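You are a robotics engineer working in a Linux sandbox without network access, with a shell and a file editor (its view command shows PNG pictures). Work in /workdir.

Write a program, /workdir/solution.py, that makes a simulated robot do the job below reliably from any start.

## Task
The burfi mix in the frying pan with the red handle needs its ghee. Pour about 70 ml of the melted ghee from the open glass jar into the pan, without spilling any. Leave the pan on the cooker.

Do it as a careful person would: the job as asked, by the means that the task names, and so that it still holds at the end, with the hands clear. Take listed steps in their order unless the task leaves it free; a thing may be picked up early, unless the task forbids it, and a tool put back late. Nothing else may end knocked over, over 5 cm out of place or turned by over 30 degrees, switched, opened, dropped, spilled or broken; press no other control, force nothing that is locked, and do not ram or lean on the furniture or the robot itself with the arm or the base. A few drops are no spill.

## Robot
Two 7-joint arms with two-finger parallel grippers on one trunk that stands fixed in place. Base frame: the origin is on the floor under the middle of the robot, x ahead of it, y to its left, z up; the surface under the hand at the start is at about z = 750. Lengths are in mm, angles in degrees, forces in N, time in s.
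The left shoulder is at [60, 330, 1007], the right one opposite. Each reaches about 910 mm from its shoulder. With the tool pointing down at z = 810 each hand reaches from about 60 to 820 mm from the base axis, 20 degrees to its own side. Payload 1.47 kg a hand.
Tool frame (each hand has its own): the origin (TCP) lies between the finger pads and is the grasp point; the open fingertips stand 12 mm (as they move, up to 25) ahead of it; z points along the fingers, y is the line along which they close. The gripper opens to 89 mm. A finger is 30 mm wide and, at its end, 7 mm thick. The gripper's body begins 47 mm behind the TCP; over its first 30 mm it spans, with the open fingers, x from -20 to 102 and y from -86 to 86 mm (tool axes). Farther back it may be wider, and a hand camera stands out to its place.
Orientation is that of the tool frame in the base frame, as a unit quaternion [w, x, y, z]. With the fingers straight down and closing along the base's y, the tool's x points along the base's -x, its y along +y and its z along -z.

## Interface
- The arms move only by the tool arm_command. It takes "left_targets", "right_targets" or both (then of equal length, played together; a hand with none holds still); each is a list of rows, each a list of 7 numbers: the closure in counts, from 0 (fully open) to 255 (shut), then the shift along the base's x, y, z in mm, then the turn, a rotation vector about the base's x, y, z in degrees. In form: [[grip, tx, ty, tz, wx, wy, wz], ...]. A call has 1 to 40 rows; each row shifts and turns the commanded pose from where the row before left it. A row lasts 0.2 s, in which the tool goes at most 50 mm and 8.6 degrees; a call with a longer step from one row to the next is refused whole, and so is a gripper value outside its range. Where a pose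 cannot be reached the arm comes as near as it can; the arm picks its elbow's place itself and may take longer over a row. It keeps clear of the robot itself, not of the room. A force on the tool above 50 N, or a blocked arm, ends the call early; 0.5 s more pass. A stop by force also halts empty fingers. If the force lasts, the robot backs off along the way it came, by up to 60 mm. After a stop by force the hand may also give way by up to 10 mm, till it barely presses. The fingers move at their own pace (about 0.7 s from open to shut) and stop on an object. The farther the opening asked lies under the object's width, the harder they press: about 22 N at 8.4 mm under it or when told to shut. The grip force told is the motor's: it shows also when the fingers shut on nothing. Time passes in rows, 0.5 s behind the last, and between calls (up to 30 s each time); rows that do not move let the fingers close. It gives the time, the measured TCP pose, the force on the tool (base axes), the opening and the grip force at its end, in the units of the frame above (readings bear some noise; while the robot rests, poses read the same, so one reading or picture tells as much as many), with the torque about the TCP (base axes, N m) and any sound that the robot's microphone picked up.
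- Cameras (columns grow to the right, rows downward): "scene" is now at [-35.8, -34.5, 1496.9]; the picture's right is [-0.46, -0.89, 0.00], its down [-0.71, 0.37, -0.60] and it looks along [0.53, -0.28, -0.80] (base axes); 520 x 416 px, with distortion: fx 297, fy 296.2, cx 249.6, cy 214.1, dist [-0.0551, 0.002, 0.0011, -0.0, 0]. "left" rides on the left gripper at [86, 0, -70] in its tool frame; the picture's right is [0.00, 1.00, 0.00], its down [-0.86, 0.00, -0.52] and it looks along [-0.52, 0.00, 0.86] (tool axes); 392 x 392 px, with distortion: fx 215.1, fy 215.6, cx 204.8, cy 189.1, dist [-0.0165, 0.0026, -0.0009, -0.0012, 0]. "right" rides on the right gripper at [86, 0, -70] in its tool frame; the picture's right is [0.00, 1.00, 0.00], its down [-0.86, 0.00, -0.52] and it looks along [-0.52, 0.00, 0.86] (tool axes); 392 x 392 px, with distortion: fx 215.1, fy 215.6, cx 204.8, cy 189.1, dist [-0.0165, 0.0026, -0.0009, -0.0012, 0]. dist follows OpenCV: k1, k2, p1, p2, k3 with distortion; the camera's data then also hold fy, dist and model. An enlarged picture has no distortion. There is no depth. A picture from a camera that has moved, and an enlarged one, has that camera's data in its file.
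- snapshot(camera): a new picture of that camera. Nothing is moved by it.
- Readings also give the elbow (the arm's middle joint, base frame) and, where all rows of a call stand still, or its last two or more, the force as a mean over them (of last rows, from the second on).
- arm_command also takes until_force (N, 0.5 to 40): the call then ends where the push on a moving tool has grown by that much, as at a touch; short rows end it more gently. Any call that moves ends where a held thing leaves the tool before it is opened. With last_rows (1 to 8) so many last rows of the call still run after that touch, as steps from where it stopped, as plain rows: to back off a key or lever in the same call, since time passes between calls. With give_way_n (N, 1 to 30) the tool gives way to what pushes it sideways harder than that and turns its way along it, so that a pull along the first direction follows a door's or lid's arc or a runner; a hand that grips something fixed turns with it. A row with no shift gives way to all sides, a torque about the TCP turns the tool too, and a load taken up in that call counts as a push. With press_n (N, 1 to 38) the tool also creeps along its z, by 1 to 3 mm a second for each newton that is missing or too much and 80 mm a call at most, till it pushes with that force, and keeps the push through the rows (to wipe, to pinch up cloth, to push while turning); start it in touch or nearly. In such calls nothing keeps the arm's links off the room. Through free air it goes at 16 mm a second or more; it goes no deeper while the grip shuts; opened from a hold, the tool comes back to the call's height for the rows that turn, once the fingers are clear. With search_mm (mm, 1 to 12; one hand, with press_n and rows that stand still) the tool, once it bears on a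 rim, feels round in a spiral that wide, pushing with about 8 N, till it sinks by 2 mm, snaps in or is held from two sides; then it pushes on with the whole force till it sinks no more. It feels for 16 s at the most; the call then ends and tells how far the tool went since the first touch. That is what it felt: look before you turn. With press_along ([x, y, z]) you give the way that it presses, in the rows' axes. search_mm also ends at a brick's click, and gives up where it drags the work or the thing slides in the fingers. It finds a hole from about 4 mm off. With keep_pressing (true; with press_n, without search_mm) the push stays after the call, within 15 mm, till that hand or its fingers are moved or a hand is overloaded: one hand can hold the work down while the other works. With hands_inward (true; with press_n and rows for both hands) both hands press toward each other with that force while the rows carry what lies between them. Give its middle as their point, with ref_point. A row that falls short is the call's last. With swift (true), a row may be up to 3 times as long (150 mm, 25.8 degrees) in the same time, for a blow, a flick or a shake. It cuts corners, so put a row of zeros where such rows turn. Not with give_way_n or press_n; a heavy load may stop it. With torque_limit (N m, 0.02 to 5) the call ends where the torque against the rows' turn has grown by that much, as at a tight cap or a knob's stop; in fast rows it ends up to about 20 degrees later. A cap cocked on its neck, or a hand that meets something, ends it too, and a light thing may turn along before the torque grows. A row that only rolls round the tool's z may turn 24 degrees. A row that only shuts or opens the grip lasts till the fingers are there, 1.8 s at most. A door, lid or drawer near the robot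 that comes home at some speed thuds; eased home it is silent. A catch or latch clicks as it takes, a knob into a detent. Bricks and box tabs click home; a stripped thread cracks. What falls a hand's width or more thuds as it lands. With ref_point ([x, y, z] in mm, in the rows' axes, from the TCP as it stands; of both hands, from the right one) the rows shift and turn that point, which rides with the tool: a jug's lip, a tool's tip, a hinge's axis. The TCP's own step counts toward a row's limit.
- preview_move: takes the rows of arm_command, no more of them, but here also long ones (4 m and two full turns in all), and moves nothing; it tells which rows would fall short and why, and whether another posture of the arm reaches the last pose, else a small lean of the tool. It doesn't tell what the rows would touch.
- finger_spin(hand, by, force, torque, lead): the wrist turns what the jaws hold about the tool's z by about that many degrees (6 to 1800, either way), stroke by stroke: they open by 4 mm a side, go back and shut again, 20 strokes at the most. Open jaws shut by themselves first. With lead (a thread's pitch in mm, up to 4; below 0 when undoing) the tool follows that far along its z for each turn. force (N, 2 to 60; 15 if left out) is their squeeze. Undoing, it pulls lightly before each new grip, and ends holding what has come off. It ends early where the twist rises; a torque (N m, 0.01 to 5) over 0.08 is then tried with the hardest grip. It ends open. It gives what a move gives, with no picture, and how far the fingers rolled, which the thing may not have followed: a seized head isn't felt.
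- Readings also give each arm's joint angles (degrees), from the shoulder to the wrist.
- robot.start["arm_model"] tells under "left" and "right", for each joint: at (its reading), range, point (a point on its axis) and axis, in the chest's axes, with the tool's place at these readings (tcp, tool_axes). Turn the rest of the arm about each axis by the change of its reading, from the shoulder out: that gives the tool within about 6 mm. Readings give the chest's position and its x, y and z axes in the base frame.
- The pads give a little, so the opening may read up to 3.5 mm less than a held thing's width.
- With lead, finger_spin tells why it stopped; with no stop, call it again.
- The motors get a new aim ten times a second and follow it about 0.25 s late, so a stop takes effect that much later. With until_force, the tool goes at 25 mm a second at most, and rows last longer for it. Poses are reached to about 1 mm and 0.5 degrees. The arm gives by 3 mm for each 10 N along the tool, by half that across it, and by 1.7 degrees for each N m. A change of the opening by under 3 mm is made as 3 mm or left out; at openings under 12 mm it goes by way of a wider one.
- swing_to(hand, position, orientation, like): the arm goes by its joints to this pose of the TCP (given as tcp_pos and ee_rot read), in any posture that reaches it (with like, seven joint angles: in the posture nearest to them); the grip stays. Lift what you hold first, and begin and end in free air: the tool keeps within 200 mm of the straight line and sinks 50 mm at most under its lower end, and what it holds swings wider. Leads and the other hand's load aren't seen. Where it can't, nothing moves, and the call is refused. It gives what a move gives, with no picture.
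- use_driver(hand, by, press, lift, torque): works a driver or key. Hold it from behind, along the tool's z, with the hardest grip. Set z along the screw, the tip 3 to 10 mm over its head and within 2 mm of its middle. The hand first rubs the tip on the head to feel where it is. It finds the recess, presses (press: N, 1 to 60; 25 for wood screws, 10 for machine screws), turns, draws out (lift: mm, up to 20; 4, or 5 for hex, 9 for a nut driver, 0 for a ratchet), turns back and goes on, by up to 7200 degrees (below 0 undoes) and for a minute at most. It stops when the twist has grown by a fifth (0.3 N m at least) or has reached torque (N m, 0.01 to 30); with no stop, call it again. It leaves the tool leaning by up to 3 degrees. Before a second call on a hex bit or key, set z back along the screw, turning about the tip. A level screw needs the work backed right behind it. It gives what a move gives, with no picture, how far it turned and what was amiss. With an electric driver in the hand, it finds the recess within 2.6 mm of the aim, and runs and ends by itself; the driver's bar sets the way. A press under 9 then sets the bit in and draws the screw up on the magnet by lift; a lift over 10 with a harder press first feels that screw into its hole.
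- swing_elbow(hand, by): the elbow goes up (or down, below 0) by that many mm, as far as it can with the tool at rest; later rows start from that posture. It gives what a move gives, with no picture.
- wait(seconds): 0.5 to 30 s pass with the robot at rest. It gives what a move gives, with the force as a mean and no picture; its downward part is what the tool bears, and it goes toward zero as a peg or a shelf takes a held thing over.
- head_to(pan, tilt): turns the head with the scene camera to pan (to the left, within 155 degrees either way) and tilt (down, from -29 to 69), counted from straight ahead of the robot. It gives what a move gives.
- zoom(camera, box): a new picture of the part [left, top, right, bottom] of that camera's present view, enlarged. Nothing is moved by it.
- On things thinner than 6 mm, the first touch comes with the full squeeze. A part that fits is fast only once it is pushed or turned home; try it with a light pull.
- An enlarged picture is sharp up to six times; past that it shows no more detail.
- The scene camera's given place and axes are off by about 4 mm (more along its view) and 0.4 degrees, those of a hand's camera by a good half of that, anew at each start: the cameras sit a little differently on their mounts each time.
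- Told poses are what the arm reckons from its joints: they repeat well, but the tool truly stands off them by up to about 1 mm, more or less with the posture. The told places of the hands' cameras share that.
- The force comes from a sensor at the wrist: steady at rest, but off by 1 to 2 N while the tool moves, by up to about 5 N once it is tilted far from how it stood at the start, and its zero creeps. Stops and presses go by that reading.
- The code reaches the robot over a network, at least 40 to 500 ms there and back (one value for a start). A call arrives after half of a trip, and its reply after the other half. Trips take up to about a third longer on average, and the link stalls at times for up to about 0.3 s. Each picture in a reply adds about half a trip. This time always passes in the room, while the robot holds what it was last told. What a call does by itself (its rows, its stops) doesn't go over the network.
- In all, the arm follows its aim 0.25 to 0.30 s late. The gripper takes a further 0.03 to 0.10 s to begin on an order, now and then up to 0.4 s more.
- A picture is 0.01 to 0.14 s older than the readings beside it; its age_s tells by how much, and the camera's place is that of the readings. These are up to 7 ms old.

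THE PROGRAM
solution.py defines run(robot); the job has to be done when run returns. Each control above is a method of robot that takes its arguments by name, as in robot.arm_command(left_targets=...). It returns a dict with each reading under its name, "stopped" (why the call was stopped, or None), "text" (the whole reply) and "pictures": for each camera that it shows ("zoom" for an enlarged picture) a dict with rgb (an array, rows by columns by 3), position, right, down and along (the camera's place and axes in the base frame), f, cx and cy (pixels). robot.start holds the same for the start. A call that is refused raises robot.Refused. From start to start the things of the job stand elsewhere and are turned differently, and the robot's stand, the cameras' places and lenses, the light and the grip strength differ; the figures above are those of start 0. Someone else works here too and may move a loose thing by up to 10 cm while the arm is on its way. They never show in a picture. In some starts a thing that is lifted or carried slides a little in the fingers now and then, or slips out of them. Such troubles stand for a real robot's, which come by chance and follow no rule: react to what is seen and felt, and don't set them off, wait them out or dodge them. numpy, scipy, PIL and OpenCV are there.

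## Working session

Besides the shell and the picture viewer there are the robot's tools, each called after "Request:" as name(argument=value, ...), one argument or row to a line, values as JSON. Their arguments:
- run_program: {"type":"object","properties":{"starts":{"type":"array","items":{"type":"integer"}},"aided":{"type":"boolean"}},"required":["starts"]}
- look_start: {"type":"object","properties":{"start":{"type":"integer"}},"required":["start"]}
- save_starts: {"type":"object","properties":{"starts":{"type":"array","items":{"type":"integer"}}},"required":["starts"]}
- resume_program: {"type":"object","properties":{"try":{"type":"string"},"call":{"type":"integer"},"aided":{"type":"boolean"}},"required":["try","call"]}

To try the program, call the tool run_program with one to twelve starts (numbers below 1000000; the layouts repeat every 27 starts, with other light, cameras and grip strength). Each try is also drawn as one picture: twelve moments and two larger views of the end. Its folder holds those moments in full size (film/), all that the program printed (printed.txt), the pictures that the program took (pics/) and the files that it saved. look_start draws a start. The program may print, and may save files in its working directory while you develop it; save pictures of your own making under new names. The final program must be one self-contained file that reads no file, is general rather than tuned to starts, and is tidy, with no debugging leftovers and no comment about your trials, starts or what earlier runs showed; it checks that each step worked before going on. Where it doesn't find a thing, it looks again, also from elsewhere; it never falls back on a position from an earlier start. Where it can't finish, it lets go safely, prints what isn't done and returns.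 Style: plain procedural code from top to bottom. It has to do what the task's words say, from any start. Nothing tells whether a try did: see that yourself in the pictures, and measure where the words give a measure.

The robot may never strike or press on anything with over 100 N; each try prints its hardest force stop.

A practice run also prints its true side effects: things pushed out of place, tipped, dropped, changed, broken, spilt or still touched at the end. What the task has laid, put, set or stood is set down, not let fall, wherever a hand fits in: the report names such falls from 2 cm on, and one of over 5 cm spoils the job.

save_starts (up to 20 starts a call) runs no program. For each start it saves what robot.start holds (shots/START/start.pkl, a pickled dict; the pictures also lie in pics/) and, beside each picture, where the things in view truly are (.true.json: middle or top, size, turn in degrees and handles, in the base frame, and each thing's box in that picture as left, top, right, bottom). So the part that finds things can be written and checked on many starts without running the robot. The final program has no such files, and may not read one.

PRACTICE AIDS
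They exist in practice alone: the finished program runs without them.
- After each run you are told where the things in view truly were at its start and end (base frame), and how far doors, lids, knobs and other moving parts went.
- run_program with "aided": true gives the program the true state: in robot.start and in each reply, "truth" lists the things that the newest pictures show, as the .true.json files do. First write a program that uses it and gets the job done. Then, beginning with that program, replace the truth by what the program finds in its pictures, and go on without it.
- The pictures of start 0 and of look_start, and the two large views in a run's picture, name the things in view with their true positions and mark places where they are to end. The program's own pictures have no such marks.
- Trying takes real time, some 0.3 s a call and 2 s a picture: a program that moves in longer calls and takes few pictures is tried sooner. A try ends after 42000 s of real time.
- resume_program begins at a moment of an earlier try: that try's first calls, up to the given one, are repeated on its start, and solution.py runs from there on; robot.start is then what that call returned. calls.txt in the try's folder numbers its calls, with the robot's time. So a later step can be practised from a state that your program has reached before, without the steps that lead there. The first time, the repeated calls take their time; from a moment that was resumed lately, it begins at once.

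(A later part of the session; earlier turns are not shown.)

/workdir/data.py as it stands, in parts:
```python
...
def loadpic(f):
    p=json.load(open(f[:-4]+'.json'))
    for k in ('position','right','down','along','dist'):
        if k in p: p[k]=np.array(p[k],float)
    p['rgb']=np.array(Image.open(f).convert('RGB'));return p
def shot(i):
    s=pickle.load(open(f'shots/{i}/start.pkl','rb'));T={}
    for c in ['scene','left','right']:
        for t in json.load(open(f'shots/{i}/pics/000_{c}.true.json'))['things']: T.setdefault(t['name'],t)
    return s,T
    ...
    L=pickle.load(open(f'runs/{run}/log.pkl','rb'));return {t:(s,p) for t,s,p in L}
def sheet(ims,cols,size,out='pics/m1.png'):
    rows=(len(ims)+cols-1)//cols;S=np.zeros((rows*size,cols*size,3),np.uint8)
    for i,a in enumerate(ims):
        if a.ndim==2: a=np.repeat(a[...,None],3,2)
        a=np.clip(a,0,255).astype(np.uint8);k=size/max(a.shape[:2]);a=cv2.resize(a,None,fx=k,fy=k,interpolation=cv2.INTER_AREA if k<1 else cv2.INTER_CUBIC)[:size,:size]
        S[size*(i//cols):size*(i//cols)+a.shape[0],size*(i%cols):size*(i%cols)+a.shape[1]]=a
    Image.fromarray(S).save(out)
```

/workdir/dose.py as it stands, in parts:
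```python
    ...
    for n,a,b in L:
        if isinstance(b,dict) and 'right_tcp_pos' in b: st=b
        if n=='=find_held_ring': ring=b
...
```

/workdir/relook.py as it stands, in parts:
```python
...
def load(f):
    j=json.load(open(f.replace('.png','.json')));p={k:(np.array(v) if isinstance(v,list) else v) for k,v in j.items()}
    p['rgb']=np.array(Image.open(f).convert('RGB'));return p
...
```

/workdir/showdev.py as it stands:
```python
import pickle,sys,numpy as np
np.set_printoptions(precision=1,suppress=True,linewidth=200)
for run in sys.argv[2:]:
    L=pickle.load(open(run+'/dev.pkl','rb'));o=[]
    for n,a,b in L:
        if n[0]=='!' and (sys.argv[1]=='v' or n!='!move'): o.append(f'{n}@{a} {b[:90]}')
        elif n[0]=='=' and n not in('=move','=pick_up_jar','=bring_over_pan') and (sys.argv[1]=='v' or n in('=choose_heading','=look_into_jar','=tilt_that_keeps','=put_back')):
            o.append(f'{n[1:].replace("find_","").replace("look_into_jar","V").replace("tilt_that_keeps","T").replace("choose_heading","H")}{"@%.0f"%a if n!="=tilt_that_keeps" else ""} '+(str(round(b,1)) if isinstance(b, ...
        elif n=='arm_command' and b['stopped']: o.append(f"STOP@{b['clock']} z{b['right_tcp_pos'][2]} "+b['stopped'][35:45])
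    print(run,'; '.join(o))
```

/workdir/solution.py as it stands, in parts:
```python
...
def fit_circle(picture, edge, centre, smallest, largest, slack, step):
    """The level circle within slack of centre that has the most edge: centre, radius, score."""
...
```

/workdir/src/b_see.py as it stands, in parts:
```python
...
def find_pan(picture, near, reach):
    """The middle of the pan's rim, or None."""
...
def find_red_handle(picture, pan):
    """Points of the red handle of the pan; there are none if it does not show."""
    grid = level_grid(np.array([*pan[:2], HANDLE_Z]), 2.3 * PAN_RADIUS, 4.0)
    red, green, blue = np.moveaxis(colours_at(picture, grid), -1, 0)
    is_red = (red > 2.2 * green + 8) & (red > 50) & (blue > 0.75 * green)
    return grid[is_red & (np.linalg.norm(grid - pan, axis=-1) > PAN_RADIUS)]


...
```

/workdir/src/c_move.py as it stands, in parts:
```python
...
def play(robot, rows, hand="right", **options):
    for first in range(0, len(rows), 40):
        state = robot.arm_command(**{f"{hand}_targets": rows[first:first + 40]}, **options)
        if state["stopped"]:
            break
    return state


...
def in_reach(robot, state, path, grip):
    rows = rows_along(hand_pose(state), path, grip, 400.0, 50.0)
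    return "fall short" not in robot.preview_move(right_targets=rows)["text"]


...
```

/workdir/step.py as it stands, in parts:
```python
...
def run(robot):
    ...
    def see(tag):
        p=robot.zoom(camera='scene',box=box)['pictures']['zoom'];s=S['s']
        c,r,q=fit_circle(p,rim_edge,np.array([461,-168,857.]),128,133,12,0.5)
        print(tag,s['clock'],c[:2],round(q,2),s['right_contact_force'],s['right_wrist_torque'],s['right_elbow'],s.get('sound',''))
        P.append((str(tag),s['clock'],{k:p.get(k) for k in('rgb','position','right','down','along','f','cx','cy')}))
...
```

```bash
cd /workdir; python3 showdev.py s runs/042_*; python3 showdev.py v runs/042_start1016 runs/042_start17 | cut -c1-1800; cat watch.py | head -40
```

```text
runs/042_start0 H@10 -15; V@29 122.8; V@30 123.9; V@32 123.9; T 69.9; T 84.3; V@46 56.8; STOP@53.5 z805.3  force on ; put_back@58 [290.9 -57.5 833. ]
runs/042_start1016 H@9 5; V@30 113.1; V@32 113.3; V@34 112.6; T 71.9; T 86.8; V@44 31.1; V@45 40.0; V@47 30.6; V@49 42.0; V@51 42.1; STOP@58.4 z807.4  force on ; put_back@64 [243.6 120.1 833. ]
runs/042_start12 H@9 -60; V@28 111.8; V@30 111.4; V@31 111.0; T 72.2; T 81.4; V@41 67.3; V@42 68.4; V@44 68.6; V@45 69.3; T 80.9; T 86.5; V@55 36.3; STOP@62.7 z811.3  force on ; put_back@67 [435.6  79.7 833. ]
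runs/042_start17 H@9 5; V@32 113.7; V@33 115.2; V@35 114.7; T 71.6; T 86.5; V@46 40.1; STOP@53.8 z810.6 force on t; put_back@59 [246.4 118.3 833. ]
runs/042_start27 H@9 -15; V@29 110.3; V@30 110.1; V@31 110.9; T 72.4; T 87.5; V@46 42.7; STOP@53.1 z806.0  force on ; put_back@58 [287.  -61.7 833. ]
runs/042_start3 H@10 -40; V@30 119.0; V@31 120.5; V@33 118.1; T 70.7; T 85.3; V@47 56.6; STOP@54.4 z806.3  force on ; put_back@59 [328.8  22.9 833. ]
runs/042_start5 H@8 -5; V@28 121.7; V@30 121.5; V@31 122.1; STOP@38.2 z806.4  force on ; put_back@43 [339.3 104.9 833. ]; H@45 -10; V@64 122.3; T 70.2; T 81.3; V@74 68.7; V@75 68.6; V@76 68.2; V@78 68.1; STOP@84.8 z806.1  force on ; put_back@89 [339.8 104.8 833. ]; H@91 -10; V@110 68.0; T 81.0; T 84.0; V@120 54.0; STOP@127.5 z805.8  force on ; put_back@132 [340.  103.3 833. ]
runs/042_start9 H@10 -20; V@32 100.4; V@34 101.0; V@37 99.7; T 74.4; T 90.2; V@54 25.6; STOP@62.0 z805.6  force on ; put_back@68 [430.4  65.  833. ]
runs/042_start1016 pan@3 [ 461.5 -165.   857. ]; jar@3 [247.7 124.5 833. ]; H@9 5; jar@12 [244.4 120.8 833. ]; jar@17 [244.8 121.2 833. ]; jar@20 [243.7 120.6 833. ]; held_ring@22 [243.2 119.8 835.4]; pan@29 [ 456.5 -169.5  857. ]; held_ring@30 [ 392.1 -123.9 1044.7]; surface@30 [ 392.4 -124.5 1001.7]; V@30 113.1; held_ring@32 [ 384.1 -133.9 1044.5]; surface@32 [ 384.1 -134.4 1001.6]; V@32 113.3; held_ring@34 [ 397.8 -113.4 1045.5]; surface@34 [ 398.  -113.6 1002.4]; V@34 112.6; measure_ghee@34 (np.float64(113.00905238476423),); pan@34 [ 458.  -170.5  857. ]; T 71.9; T 86.8; tip_and_return@44 None; held_ring@44 [ 390.5 -123.6 1044.4]; surface@44 [ 388.5 -122.7  975.1]; V@44 31.1; held_ring@45 [ 392.3 -123.7 1045.9]; surface@45 [ 393.  -124.6  979.5]; V@45 40.0; held_ring@47 [ 383.7 -132.5 1044.9]; surface@47 [ 382.8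 -132.4  975.4]; V@47 30.6; held_ring@49 [ 397.6 -114.3 1044.1]; surface@49 [ 397.9 -114.5  978.3]; V@49 42.0; held_ring@51 [ 387.2 -128.5 1046. ]; surface@51 [ 387.6 -128.7  980.2]; V@51 42.1; measure_ghee@51 (np.float64(41.38574320708114),); STOP@58.4 z807.4  force on ; held_ring@58 [241.4 120.  835.4]; jar@64 [243.6 120.1 833. ]; put_back@64 [243.6 120.1 833. ]
runs/042_start17 pan@3 [ 450.5 -166.   857. ]; jar@3 [237.4 120.  833. ]; H@9 5; jar@12 [242.1 120.  833. ]; jar@17 [240.8 120.5 833. ]; jar@21 [242.8 120.2 833. ]; held_ring@23 [244.1 118.8 828.9]; pan@30 [ 454. -167.  857.]; held_ring@32 [ 389.7 -120.9 1045.2]; surface@32 [ 390.4 -121.3 1002.3]; V@32 113.7; held_ring@33 [ 381.5 -130.2 1044.5]; surface@33 [ 381.3 -130.3 1002.1]; V@33 115.2; held_ring@35 [ 395.4 -111.5 1045.4]; surface@35 [ 395.4 -111.4 1002.9]; V@35 114.7; measure_ghee@35 (np.float64(114.49675008752983),); pan@35 [ 455.  -168.5  857. ]; T 71.6; T 86.5; tip_and_return@46 None; held_ring@46 [ 388.6 -120.6 1045.4]; surface@46 [ 385.8 -119.4  979. ]; V@46 40.1; STOP@53.8 z810.6 force on t; held_ring@54 [242.8 117.5 831.2]; jar@59 [246.4 118.3 833. ]; put_back@59 [246.4 118.3 833. ]
from data import *
import sys
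exec(open('src/a_head.py').read()+open('src/b_see.py').read())
ims=[];idx=eval(sys.argv[1]);size=int(sys.argv[2])
for r in sys.argv[3:]:
    pan,P=pickle.load(open(f'runs/{r}/w.pkl','rb'));g=level_grid(np.r_[pan[:2],824],112,0.6)
    for i in idx:
        t,p=P[i];a=np.ascontiguousarray(np.nan_to_num(colours_at(p,g))[::-1,::-1]).astype(np.uint8)
        cv2.putText(a,'%.0f'%t,(5,30),0,1,(255,0,0),2);ims.append(a)
sheet(ims,len(idx) if len(idx)<7 else (len(idx)+1)//2,size)
```

View /workdir/runs/042_start1016/film.png

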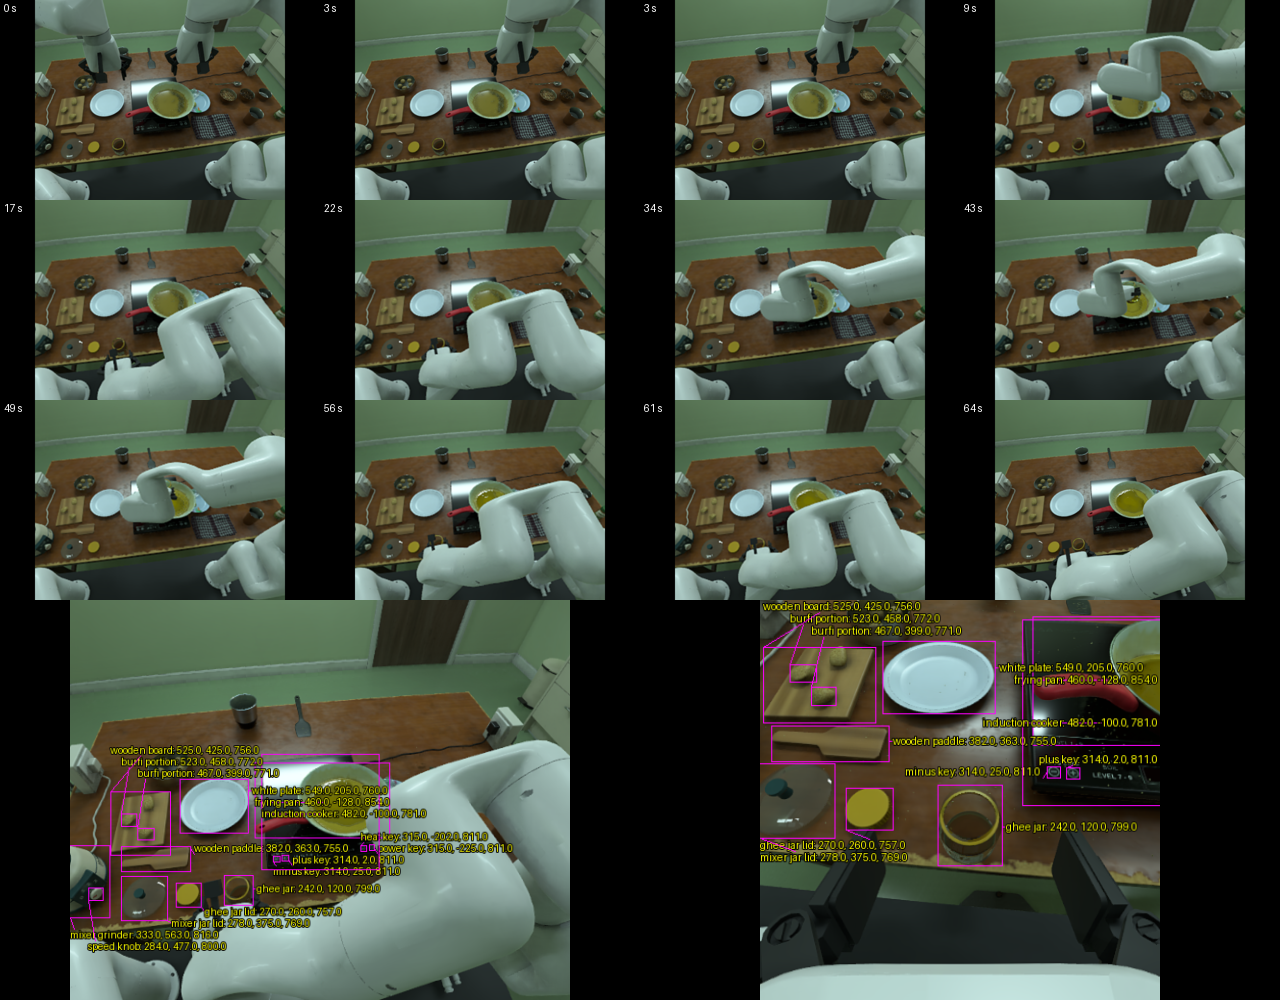

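```bash
cd /workdir && ls runs/042_start1016/pics | grep png | tr '\n' ' '; ls runs/042_start1016/film; python3 - <<'E'
from data import *
import glob
F=sorted(glob.glob('runs/042_start1016/pics/*right.png'))
F=[f for f in F if 22<int(f.split('/')[-1][:3])<54]
print([f[-13:-10] for f in F])
ims=[np.array(Image.open(f).convert('RGB')) for f in F]
ims=[np.clip((a/255.)**0.7*270,0,255) for a in ims]
sheet([ims[i] for i in (0,4,5,6,8,9)],3,560,'pics/m1.png')
import pickle
L=pickle.load(open('runs/042_start1016/dev.pkl','rb'))
for n,a,b in L:
    if n=='arm_command' and 30<b['clock']<47: print(b['clock'],len(a['right_targets']),b['right_tcp_pos'],b['right_contact_force'],b['text'][-200:].replace('\n',' ') if len(a['right_targets'])>20 else '')
E
grep -H -o "frying pan middle \[[^]]*\]" runs/*_start1016/printed.txt runs/*_start17/printed.txt 2>/dev/null | head; cat ends.py | head -20
```

```text
000_left.png 000_right.png 000_scene.png 002_scene.png 003_scene.png 004_zoom.png 009_right.png 012_right.png 014_right.png 017_right.png 018_zoom.png 023_right.png 025_right.png 026_zoom.png 028_right.png 029_zoom.png 031_right.png 032_zoom.png 033_right.png 038_right.png 039_zoom.png 041_right.png 042_zoom.png 044_right.png 045_zoom.png 048_right.png 049_zoom.png 051_right.png 052_zoom.png 057_right.png 058_zoom.png 063_right.png 00_0s.png
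01_3s.png
02_3s.png
03_9s.png
04_17s.png
05_22s.png
06_34s.png
07_43s.png
08_49s.png
09_56s.png
10_61s.png
11_64s.png
['023', '025', '028', '031', '033', '038', '041', '044', '048', '051']
31.6 2 [381.1, -130.7, 1015.6] [-0.1, 0.2, -2.9] 
33.5 4 [394.9, -110.2, 1016.4] [-0.2, -0.2, -3.1] 
42.8 40 [387.8, -137.8, 1005.1] [-0.1, -0.2, -1.8] right joints allow a turn about the tool's z of: [70.0, -280.0] chest position: [-0.0, -0.0, 1007.1] chest axes: [[1.0, 0.0, 0.0], [0.0, 1.0, 0.0001], [0.0, -0.0001, 1.0]] head pan, tilt: [-8.0, 53.5]
44.1 3 [387.5, -120.1, 1015.7] [-0.1, -0.1, -2.1] 
45.4 1 [389.8, -120.6, 1016.7] [-0.4, 0.1, -2.3] 
46.9 2 [380.7, -129.5, 1015.8] [0.0, 0.1, -2.3] 
from data import *
import sys
ims=[]
for r in sys.argv[1:]:
    f=sorted(glob.glob(f'{r}/pics/*_right.png'))[-1]
    a=np.ascontiguousarray((255*(np.array(Image.open(f).convert('RGB'))[:280,112:392]/255)**0.8).astype(np.uint8));cv2.putText(a,r[5:],(2,274),0,.45,(255,0,0),1);ims.append(a)
sheet(ims,4,330)
```

View /workdir/pics/m1.png

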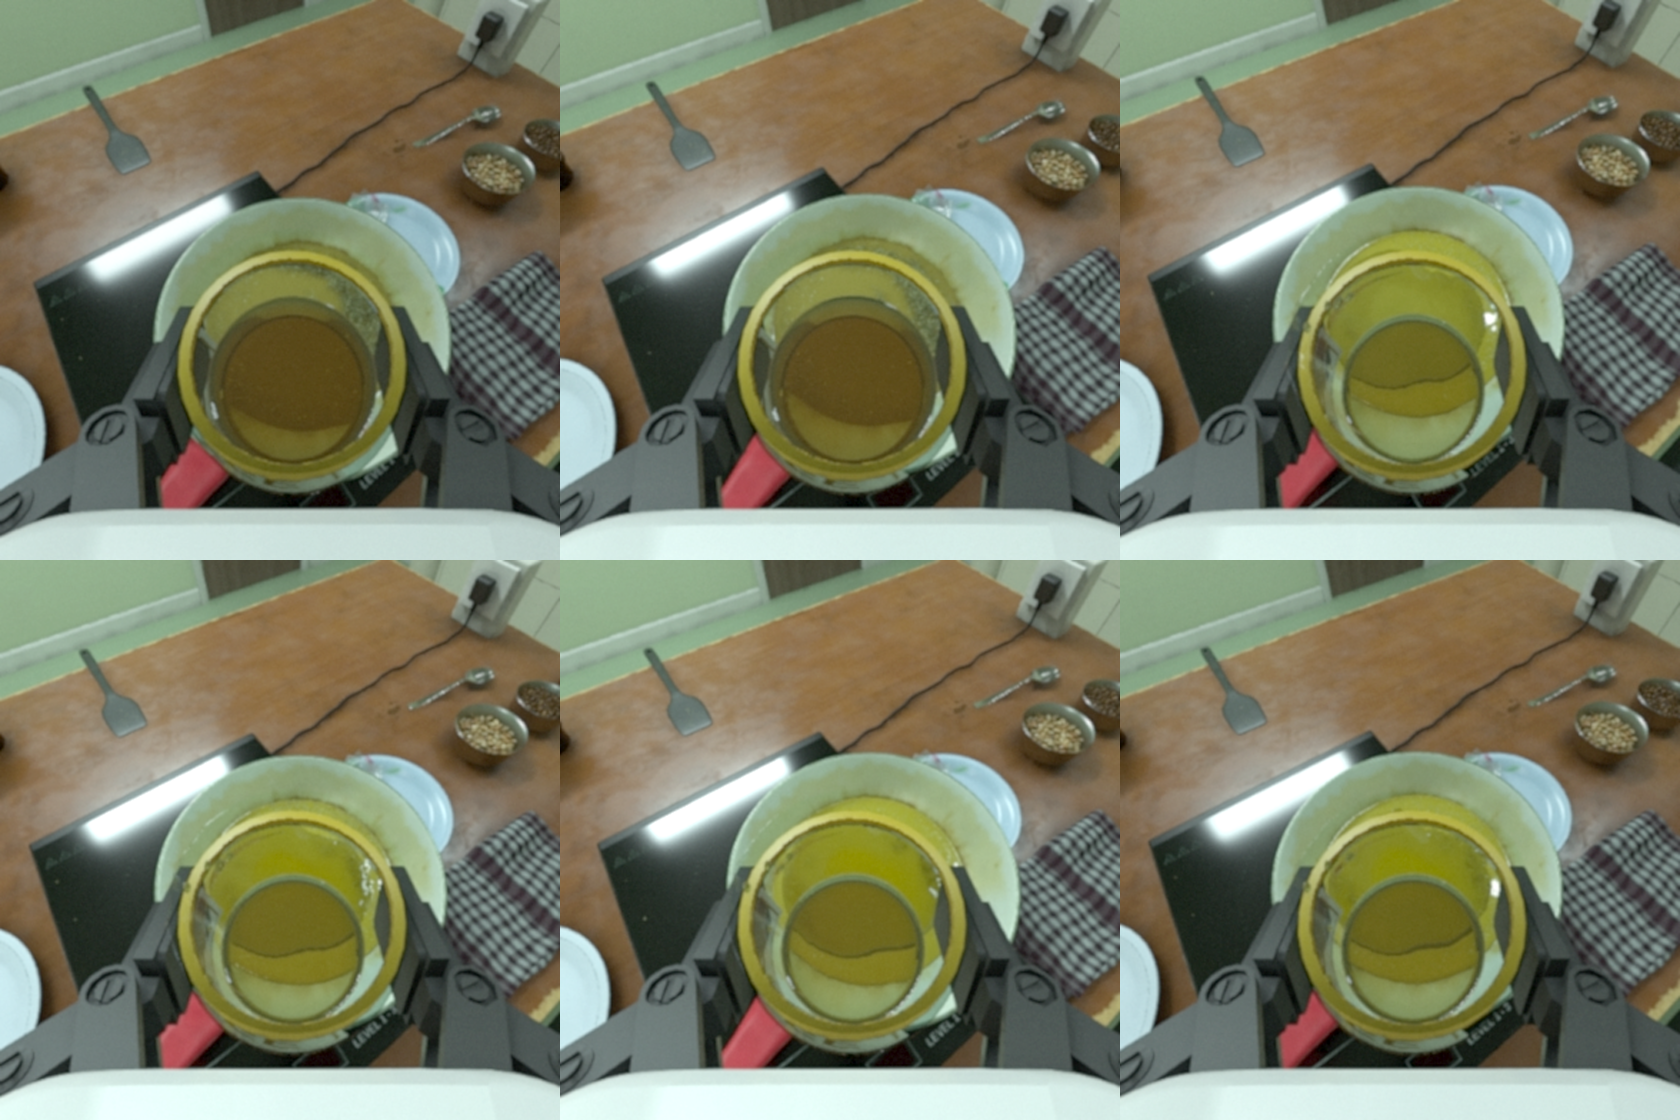

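```bash
cd /workdir && python3 - <<'E'
from data import *
exec(''.join(open('src/%s.py'%n).read() for n in('a_head','b_see')))
np.set_printoptions(precision=0,suppress=True,linewidth=200)
for i in range(27):
    s,T=shot(i);pic=s['pictures']['scene']
    if i==0: print(T['frying pan'],T['induction cooker'])
    pan=find_pan(pic,np.array([450,-60.]),400)
    if pan is None or 'induction cooker' not in T: print(i,'hidden',list(T));continue
    c=np.array(T['induction cooker']['centre']);H=find_red_handle(pic,pan)
    d=(H.mean(0)-pan) if len(H) else np.zeros(3)
    print(i,'pan-cooker',(pan-c)[:2],'handle dir %.0f'%np.degrees(np.arctan2(d[1],d[0])),'len %.0f'%(np.linalg.norm((H-pan)[:,:2],axis=1).max() if len(H) else 0))
E
```

```text
{'name': 'frying pan', 'centre': [607.0, -217.0, 854.0], 'size': [361.0, 267.0, 83.0], 'yaw': -3.0, 'tilt': 0, 'foot_top_z': [812.0, 895.0], 'handles': [[739.0, -124.0, 882.0]], 'box': [146, 138, 256, 217]} {'name': 'induction cooker', 'centre': [532.0, -200.0, 781.0], 'size': [300.0, 376.0, 62.0], 'yaw': 90.0, 'tilt': 0, 'foot_top_z': [750.0, 812.0], 'box': [147, 148, 286, 270]}
0 pan-cooker [ 21. -13.] handle dir 29 len 261
1 pan-cooker [65. 42.] handle dir -82 len 250
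2 pan-cooker [37. 48.] handle dir -30 len 191
3 pan-cooker [-6.  2.] handle dir 36 len 266
4 pan-cooker [13. 16.] handle dir 2 len 271
5 pan-cooker [ -6. -14.] handle dir -134 len 266
6 pan-cooker [-56. -55.] handle dir 44 len 265
7 pan-cooker [ 83. -18.] handle dir 172 len 264
8 pan-cooker [-48.   8.] handle dir 29 len 261
9 pan-cooker [ 79. -64.] handle dir 149 len 260
10 pan-cooker [60. 87.] handle dir -74 len 234
11 pan-cooker [-91.  33.] handle dir 23 len 264
12 pan-cooker [-26. -48.] handle dir 75 len 260
13 pan-cooker [ 8. 24.] handle dir -109 len 262
14 pan-cooker [106. -30.] handle dir 147 len 261
15 pan-cooker [-32.  14.] handle dir -14 len 266
16 pan-cooker [104.  46.] handle dir -119 len 263
17 pan-cooker [-32. -66.] handle dir 115 len 259
18 pan-cooker [ 24. -40.] handle dir -146 len 264
19 pan-cooker [-54. -22.] handle dir 56 len 261
20 pan-cooker [ 30. -35.] handle dir -148 len 264
21 pan-cooker [ 48. -48.] handle dir 103 len 261
22 pan-cooker [-6. 32.] handle dir -158 len 263
23 pan-cooker [ 32. -32.] handle dir -141 len 263
24 pan-cooker [104. -14.] handle dir -136 len 257
25 hidden ['ghee jar', 'frying pan', 'minus key', 'heat key', 'power key', 'plus key', 'ghee jar lid', 'mixer jar lid', 'wooden paddle']
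26 pan-cooker [-74.  48.] handle dir -35 len 260
```

```bash
cd /workdir && ls -d runs/*_start1016 runs/*_start17 runs/*_start1043; python3 - <<'E'
from data import *
exec(''.join(open('src/%s.py'%n).read() for n in('a_head','b_see')))
np.set_printoptions(precision=1,suppress=True,linewidth=200)
for r in sorted(glob.glob('runs/*_start1016')+glob.glob('runs/*_start17')+glob.glob('runs/*_start1043')):
    calls=[l.split() for l in open(r+'/calls.txt')];snaps=[float(c[1]) for c in calls if c[3] in('snapshot',)]
    o=[]
    for f in sorted(glob.glob(r+'/pics/*_right.png'))[1:]:
        p=loadpic(f)
        if np.linalg.norm(p['position'][:2]-[456,-168])>150: continue
        c,rad,s=fit_circle(p,rim_edge,[456,-170,857.],124,138,15,0.5)
        o.append('%s:%.1f,%.1f'%(f[-13:-10],c[0],c[1]))
    print(r[5:],' '.join(o))
E
grep -h "^CASES\|^globals" runs/03[2-7]_start1016/solution.py runs/03[2-7]_start17/solution.py | cut -c1-300
```

```text
runs/032_start1016
runs/033_start1016
runs/034_start1016
runs/035_start1016
runs/036_start1016
runs/036_start1043
runs/036_start17
runs/037_start1016
runs/042_start1016
runs/042_start17
032_start1016 023:455.6,-170.1 025:455.9,-172.4 028:455.4,-171.4 031:455.4,-171.1 033:455.9,-173.4 038:458.4,-180.9 040:458.4,-181.1 045:459.4,-182.9 047:459.4,-182.9 052:458.9,-183.1
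033_start1016 
034_start1016 
035_start1016 023:455.6,-171.9 025:455.4,-171.4 028:456.4,-170.9 031:456.1,-172.4 033:456.1,-172.4 036:456.9,-181.1 041:457.9,-179.6
036_start1016 023:456.1,-171.9 025:455.4,-171.4 028:455.9,-171.6 031:455.6,-171.9 033:455.6,-171.9 038:456.4,-175.4
036_start1043 025:454.4,-168.1 028:454.1,-168.4 031:453.9,-168.6 034:454.9,-168.4 037:454.9,-168.4 041:456.4,-174.6
036_start17 023:455.1,-169.4 025:454.9,-167.4 028:455.1,-167.9 031:455.1,-167.9 034:455.4,-168.4 038:456.9,-173.6
037_start1016 
042_start1016 023:457.1,-170.1 025:457.9,-170.1 028:456.9,-170.1 031:457.6,-170.6 033:457.6,-170.6 038:459.4,-176.9 041:458.9,-177.1 044:464.4,-178.6 048:460.4,-179.6 051:460.1,-179.1
042_start17 023:455.1,-167.6 025:454.9,-168.1 028:455.1,-168.1 031:455.6,-168.6 034:455.4,-169.1 038:457.1,-174.6
CASES={}
CASES={}
globals().update(dict(DOSE_MARGIN=25))
CASES={}
globals().update(dict(DOSE_MARGIN=30))
CASES={}
globals().update(dict(DOSE_MARGIN=30))
```

```bash
cd /workdir && cat src/[a-d]_*.py > solution.py && rm -rf src_v4 && cp -r src src_v4 && md5sum solution.py
```

```text
23701fd964677a76d82e14c8f9420a34  solution.py
```

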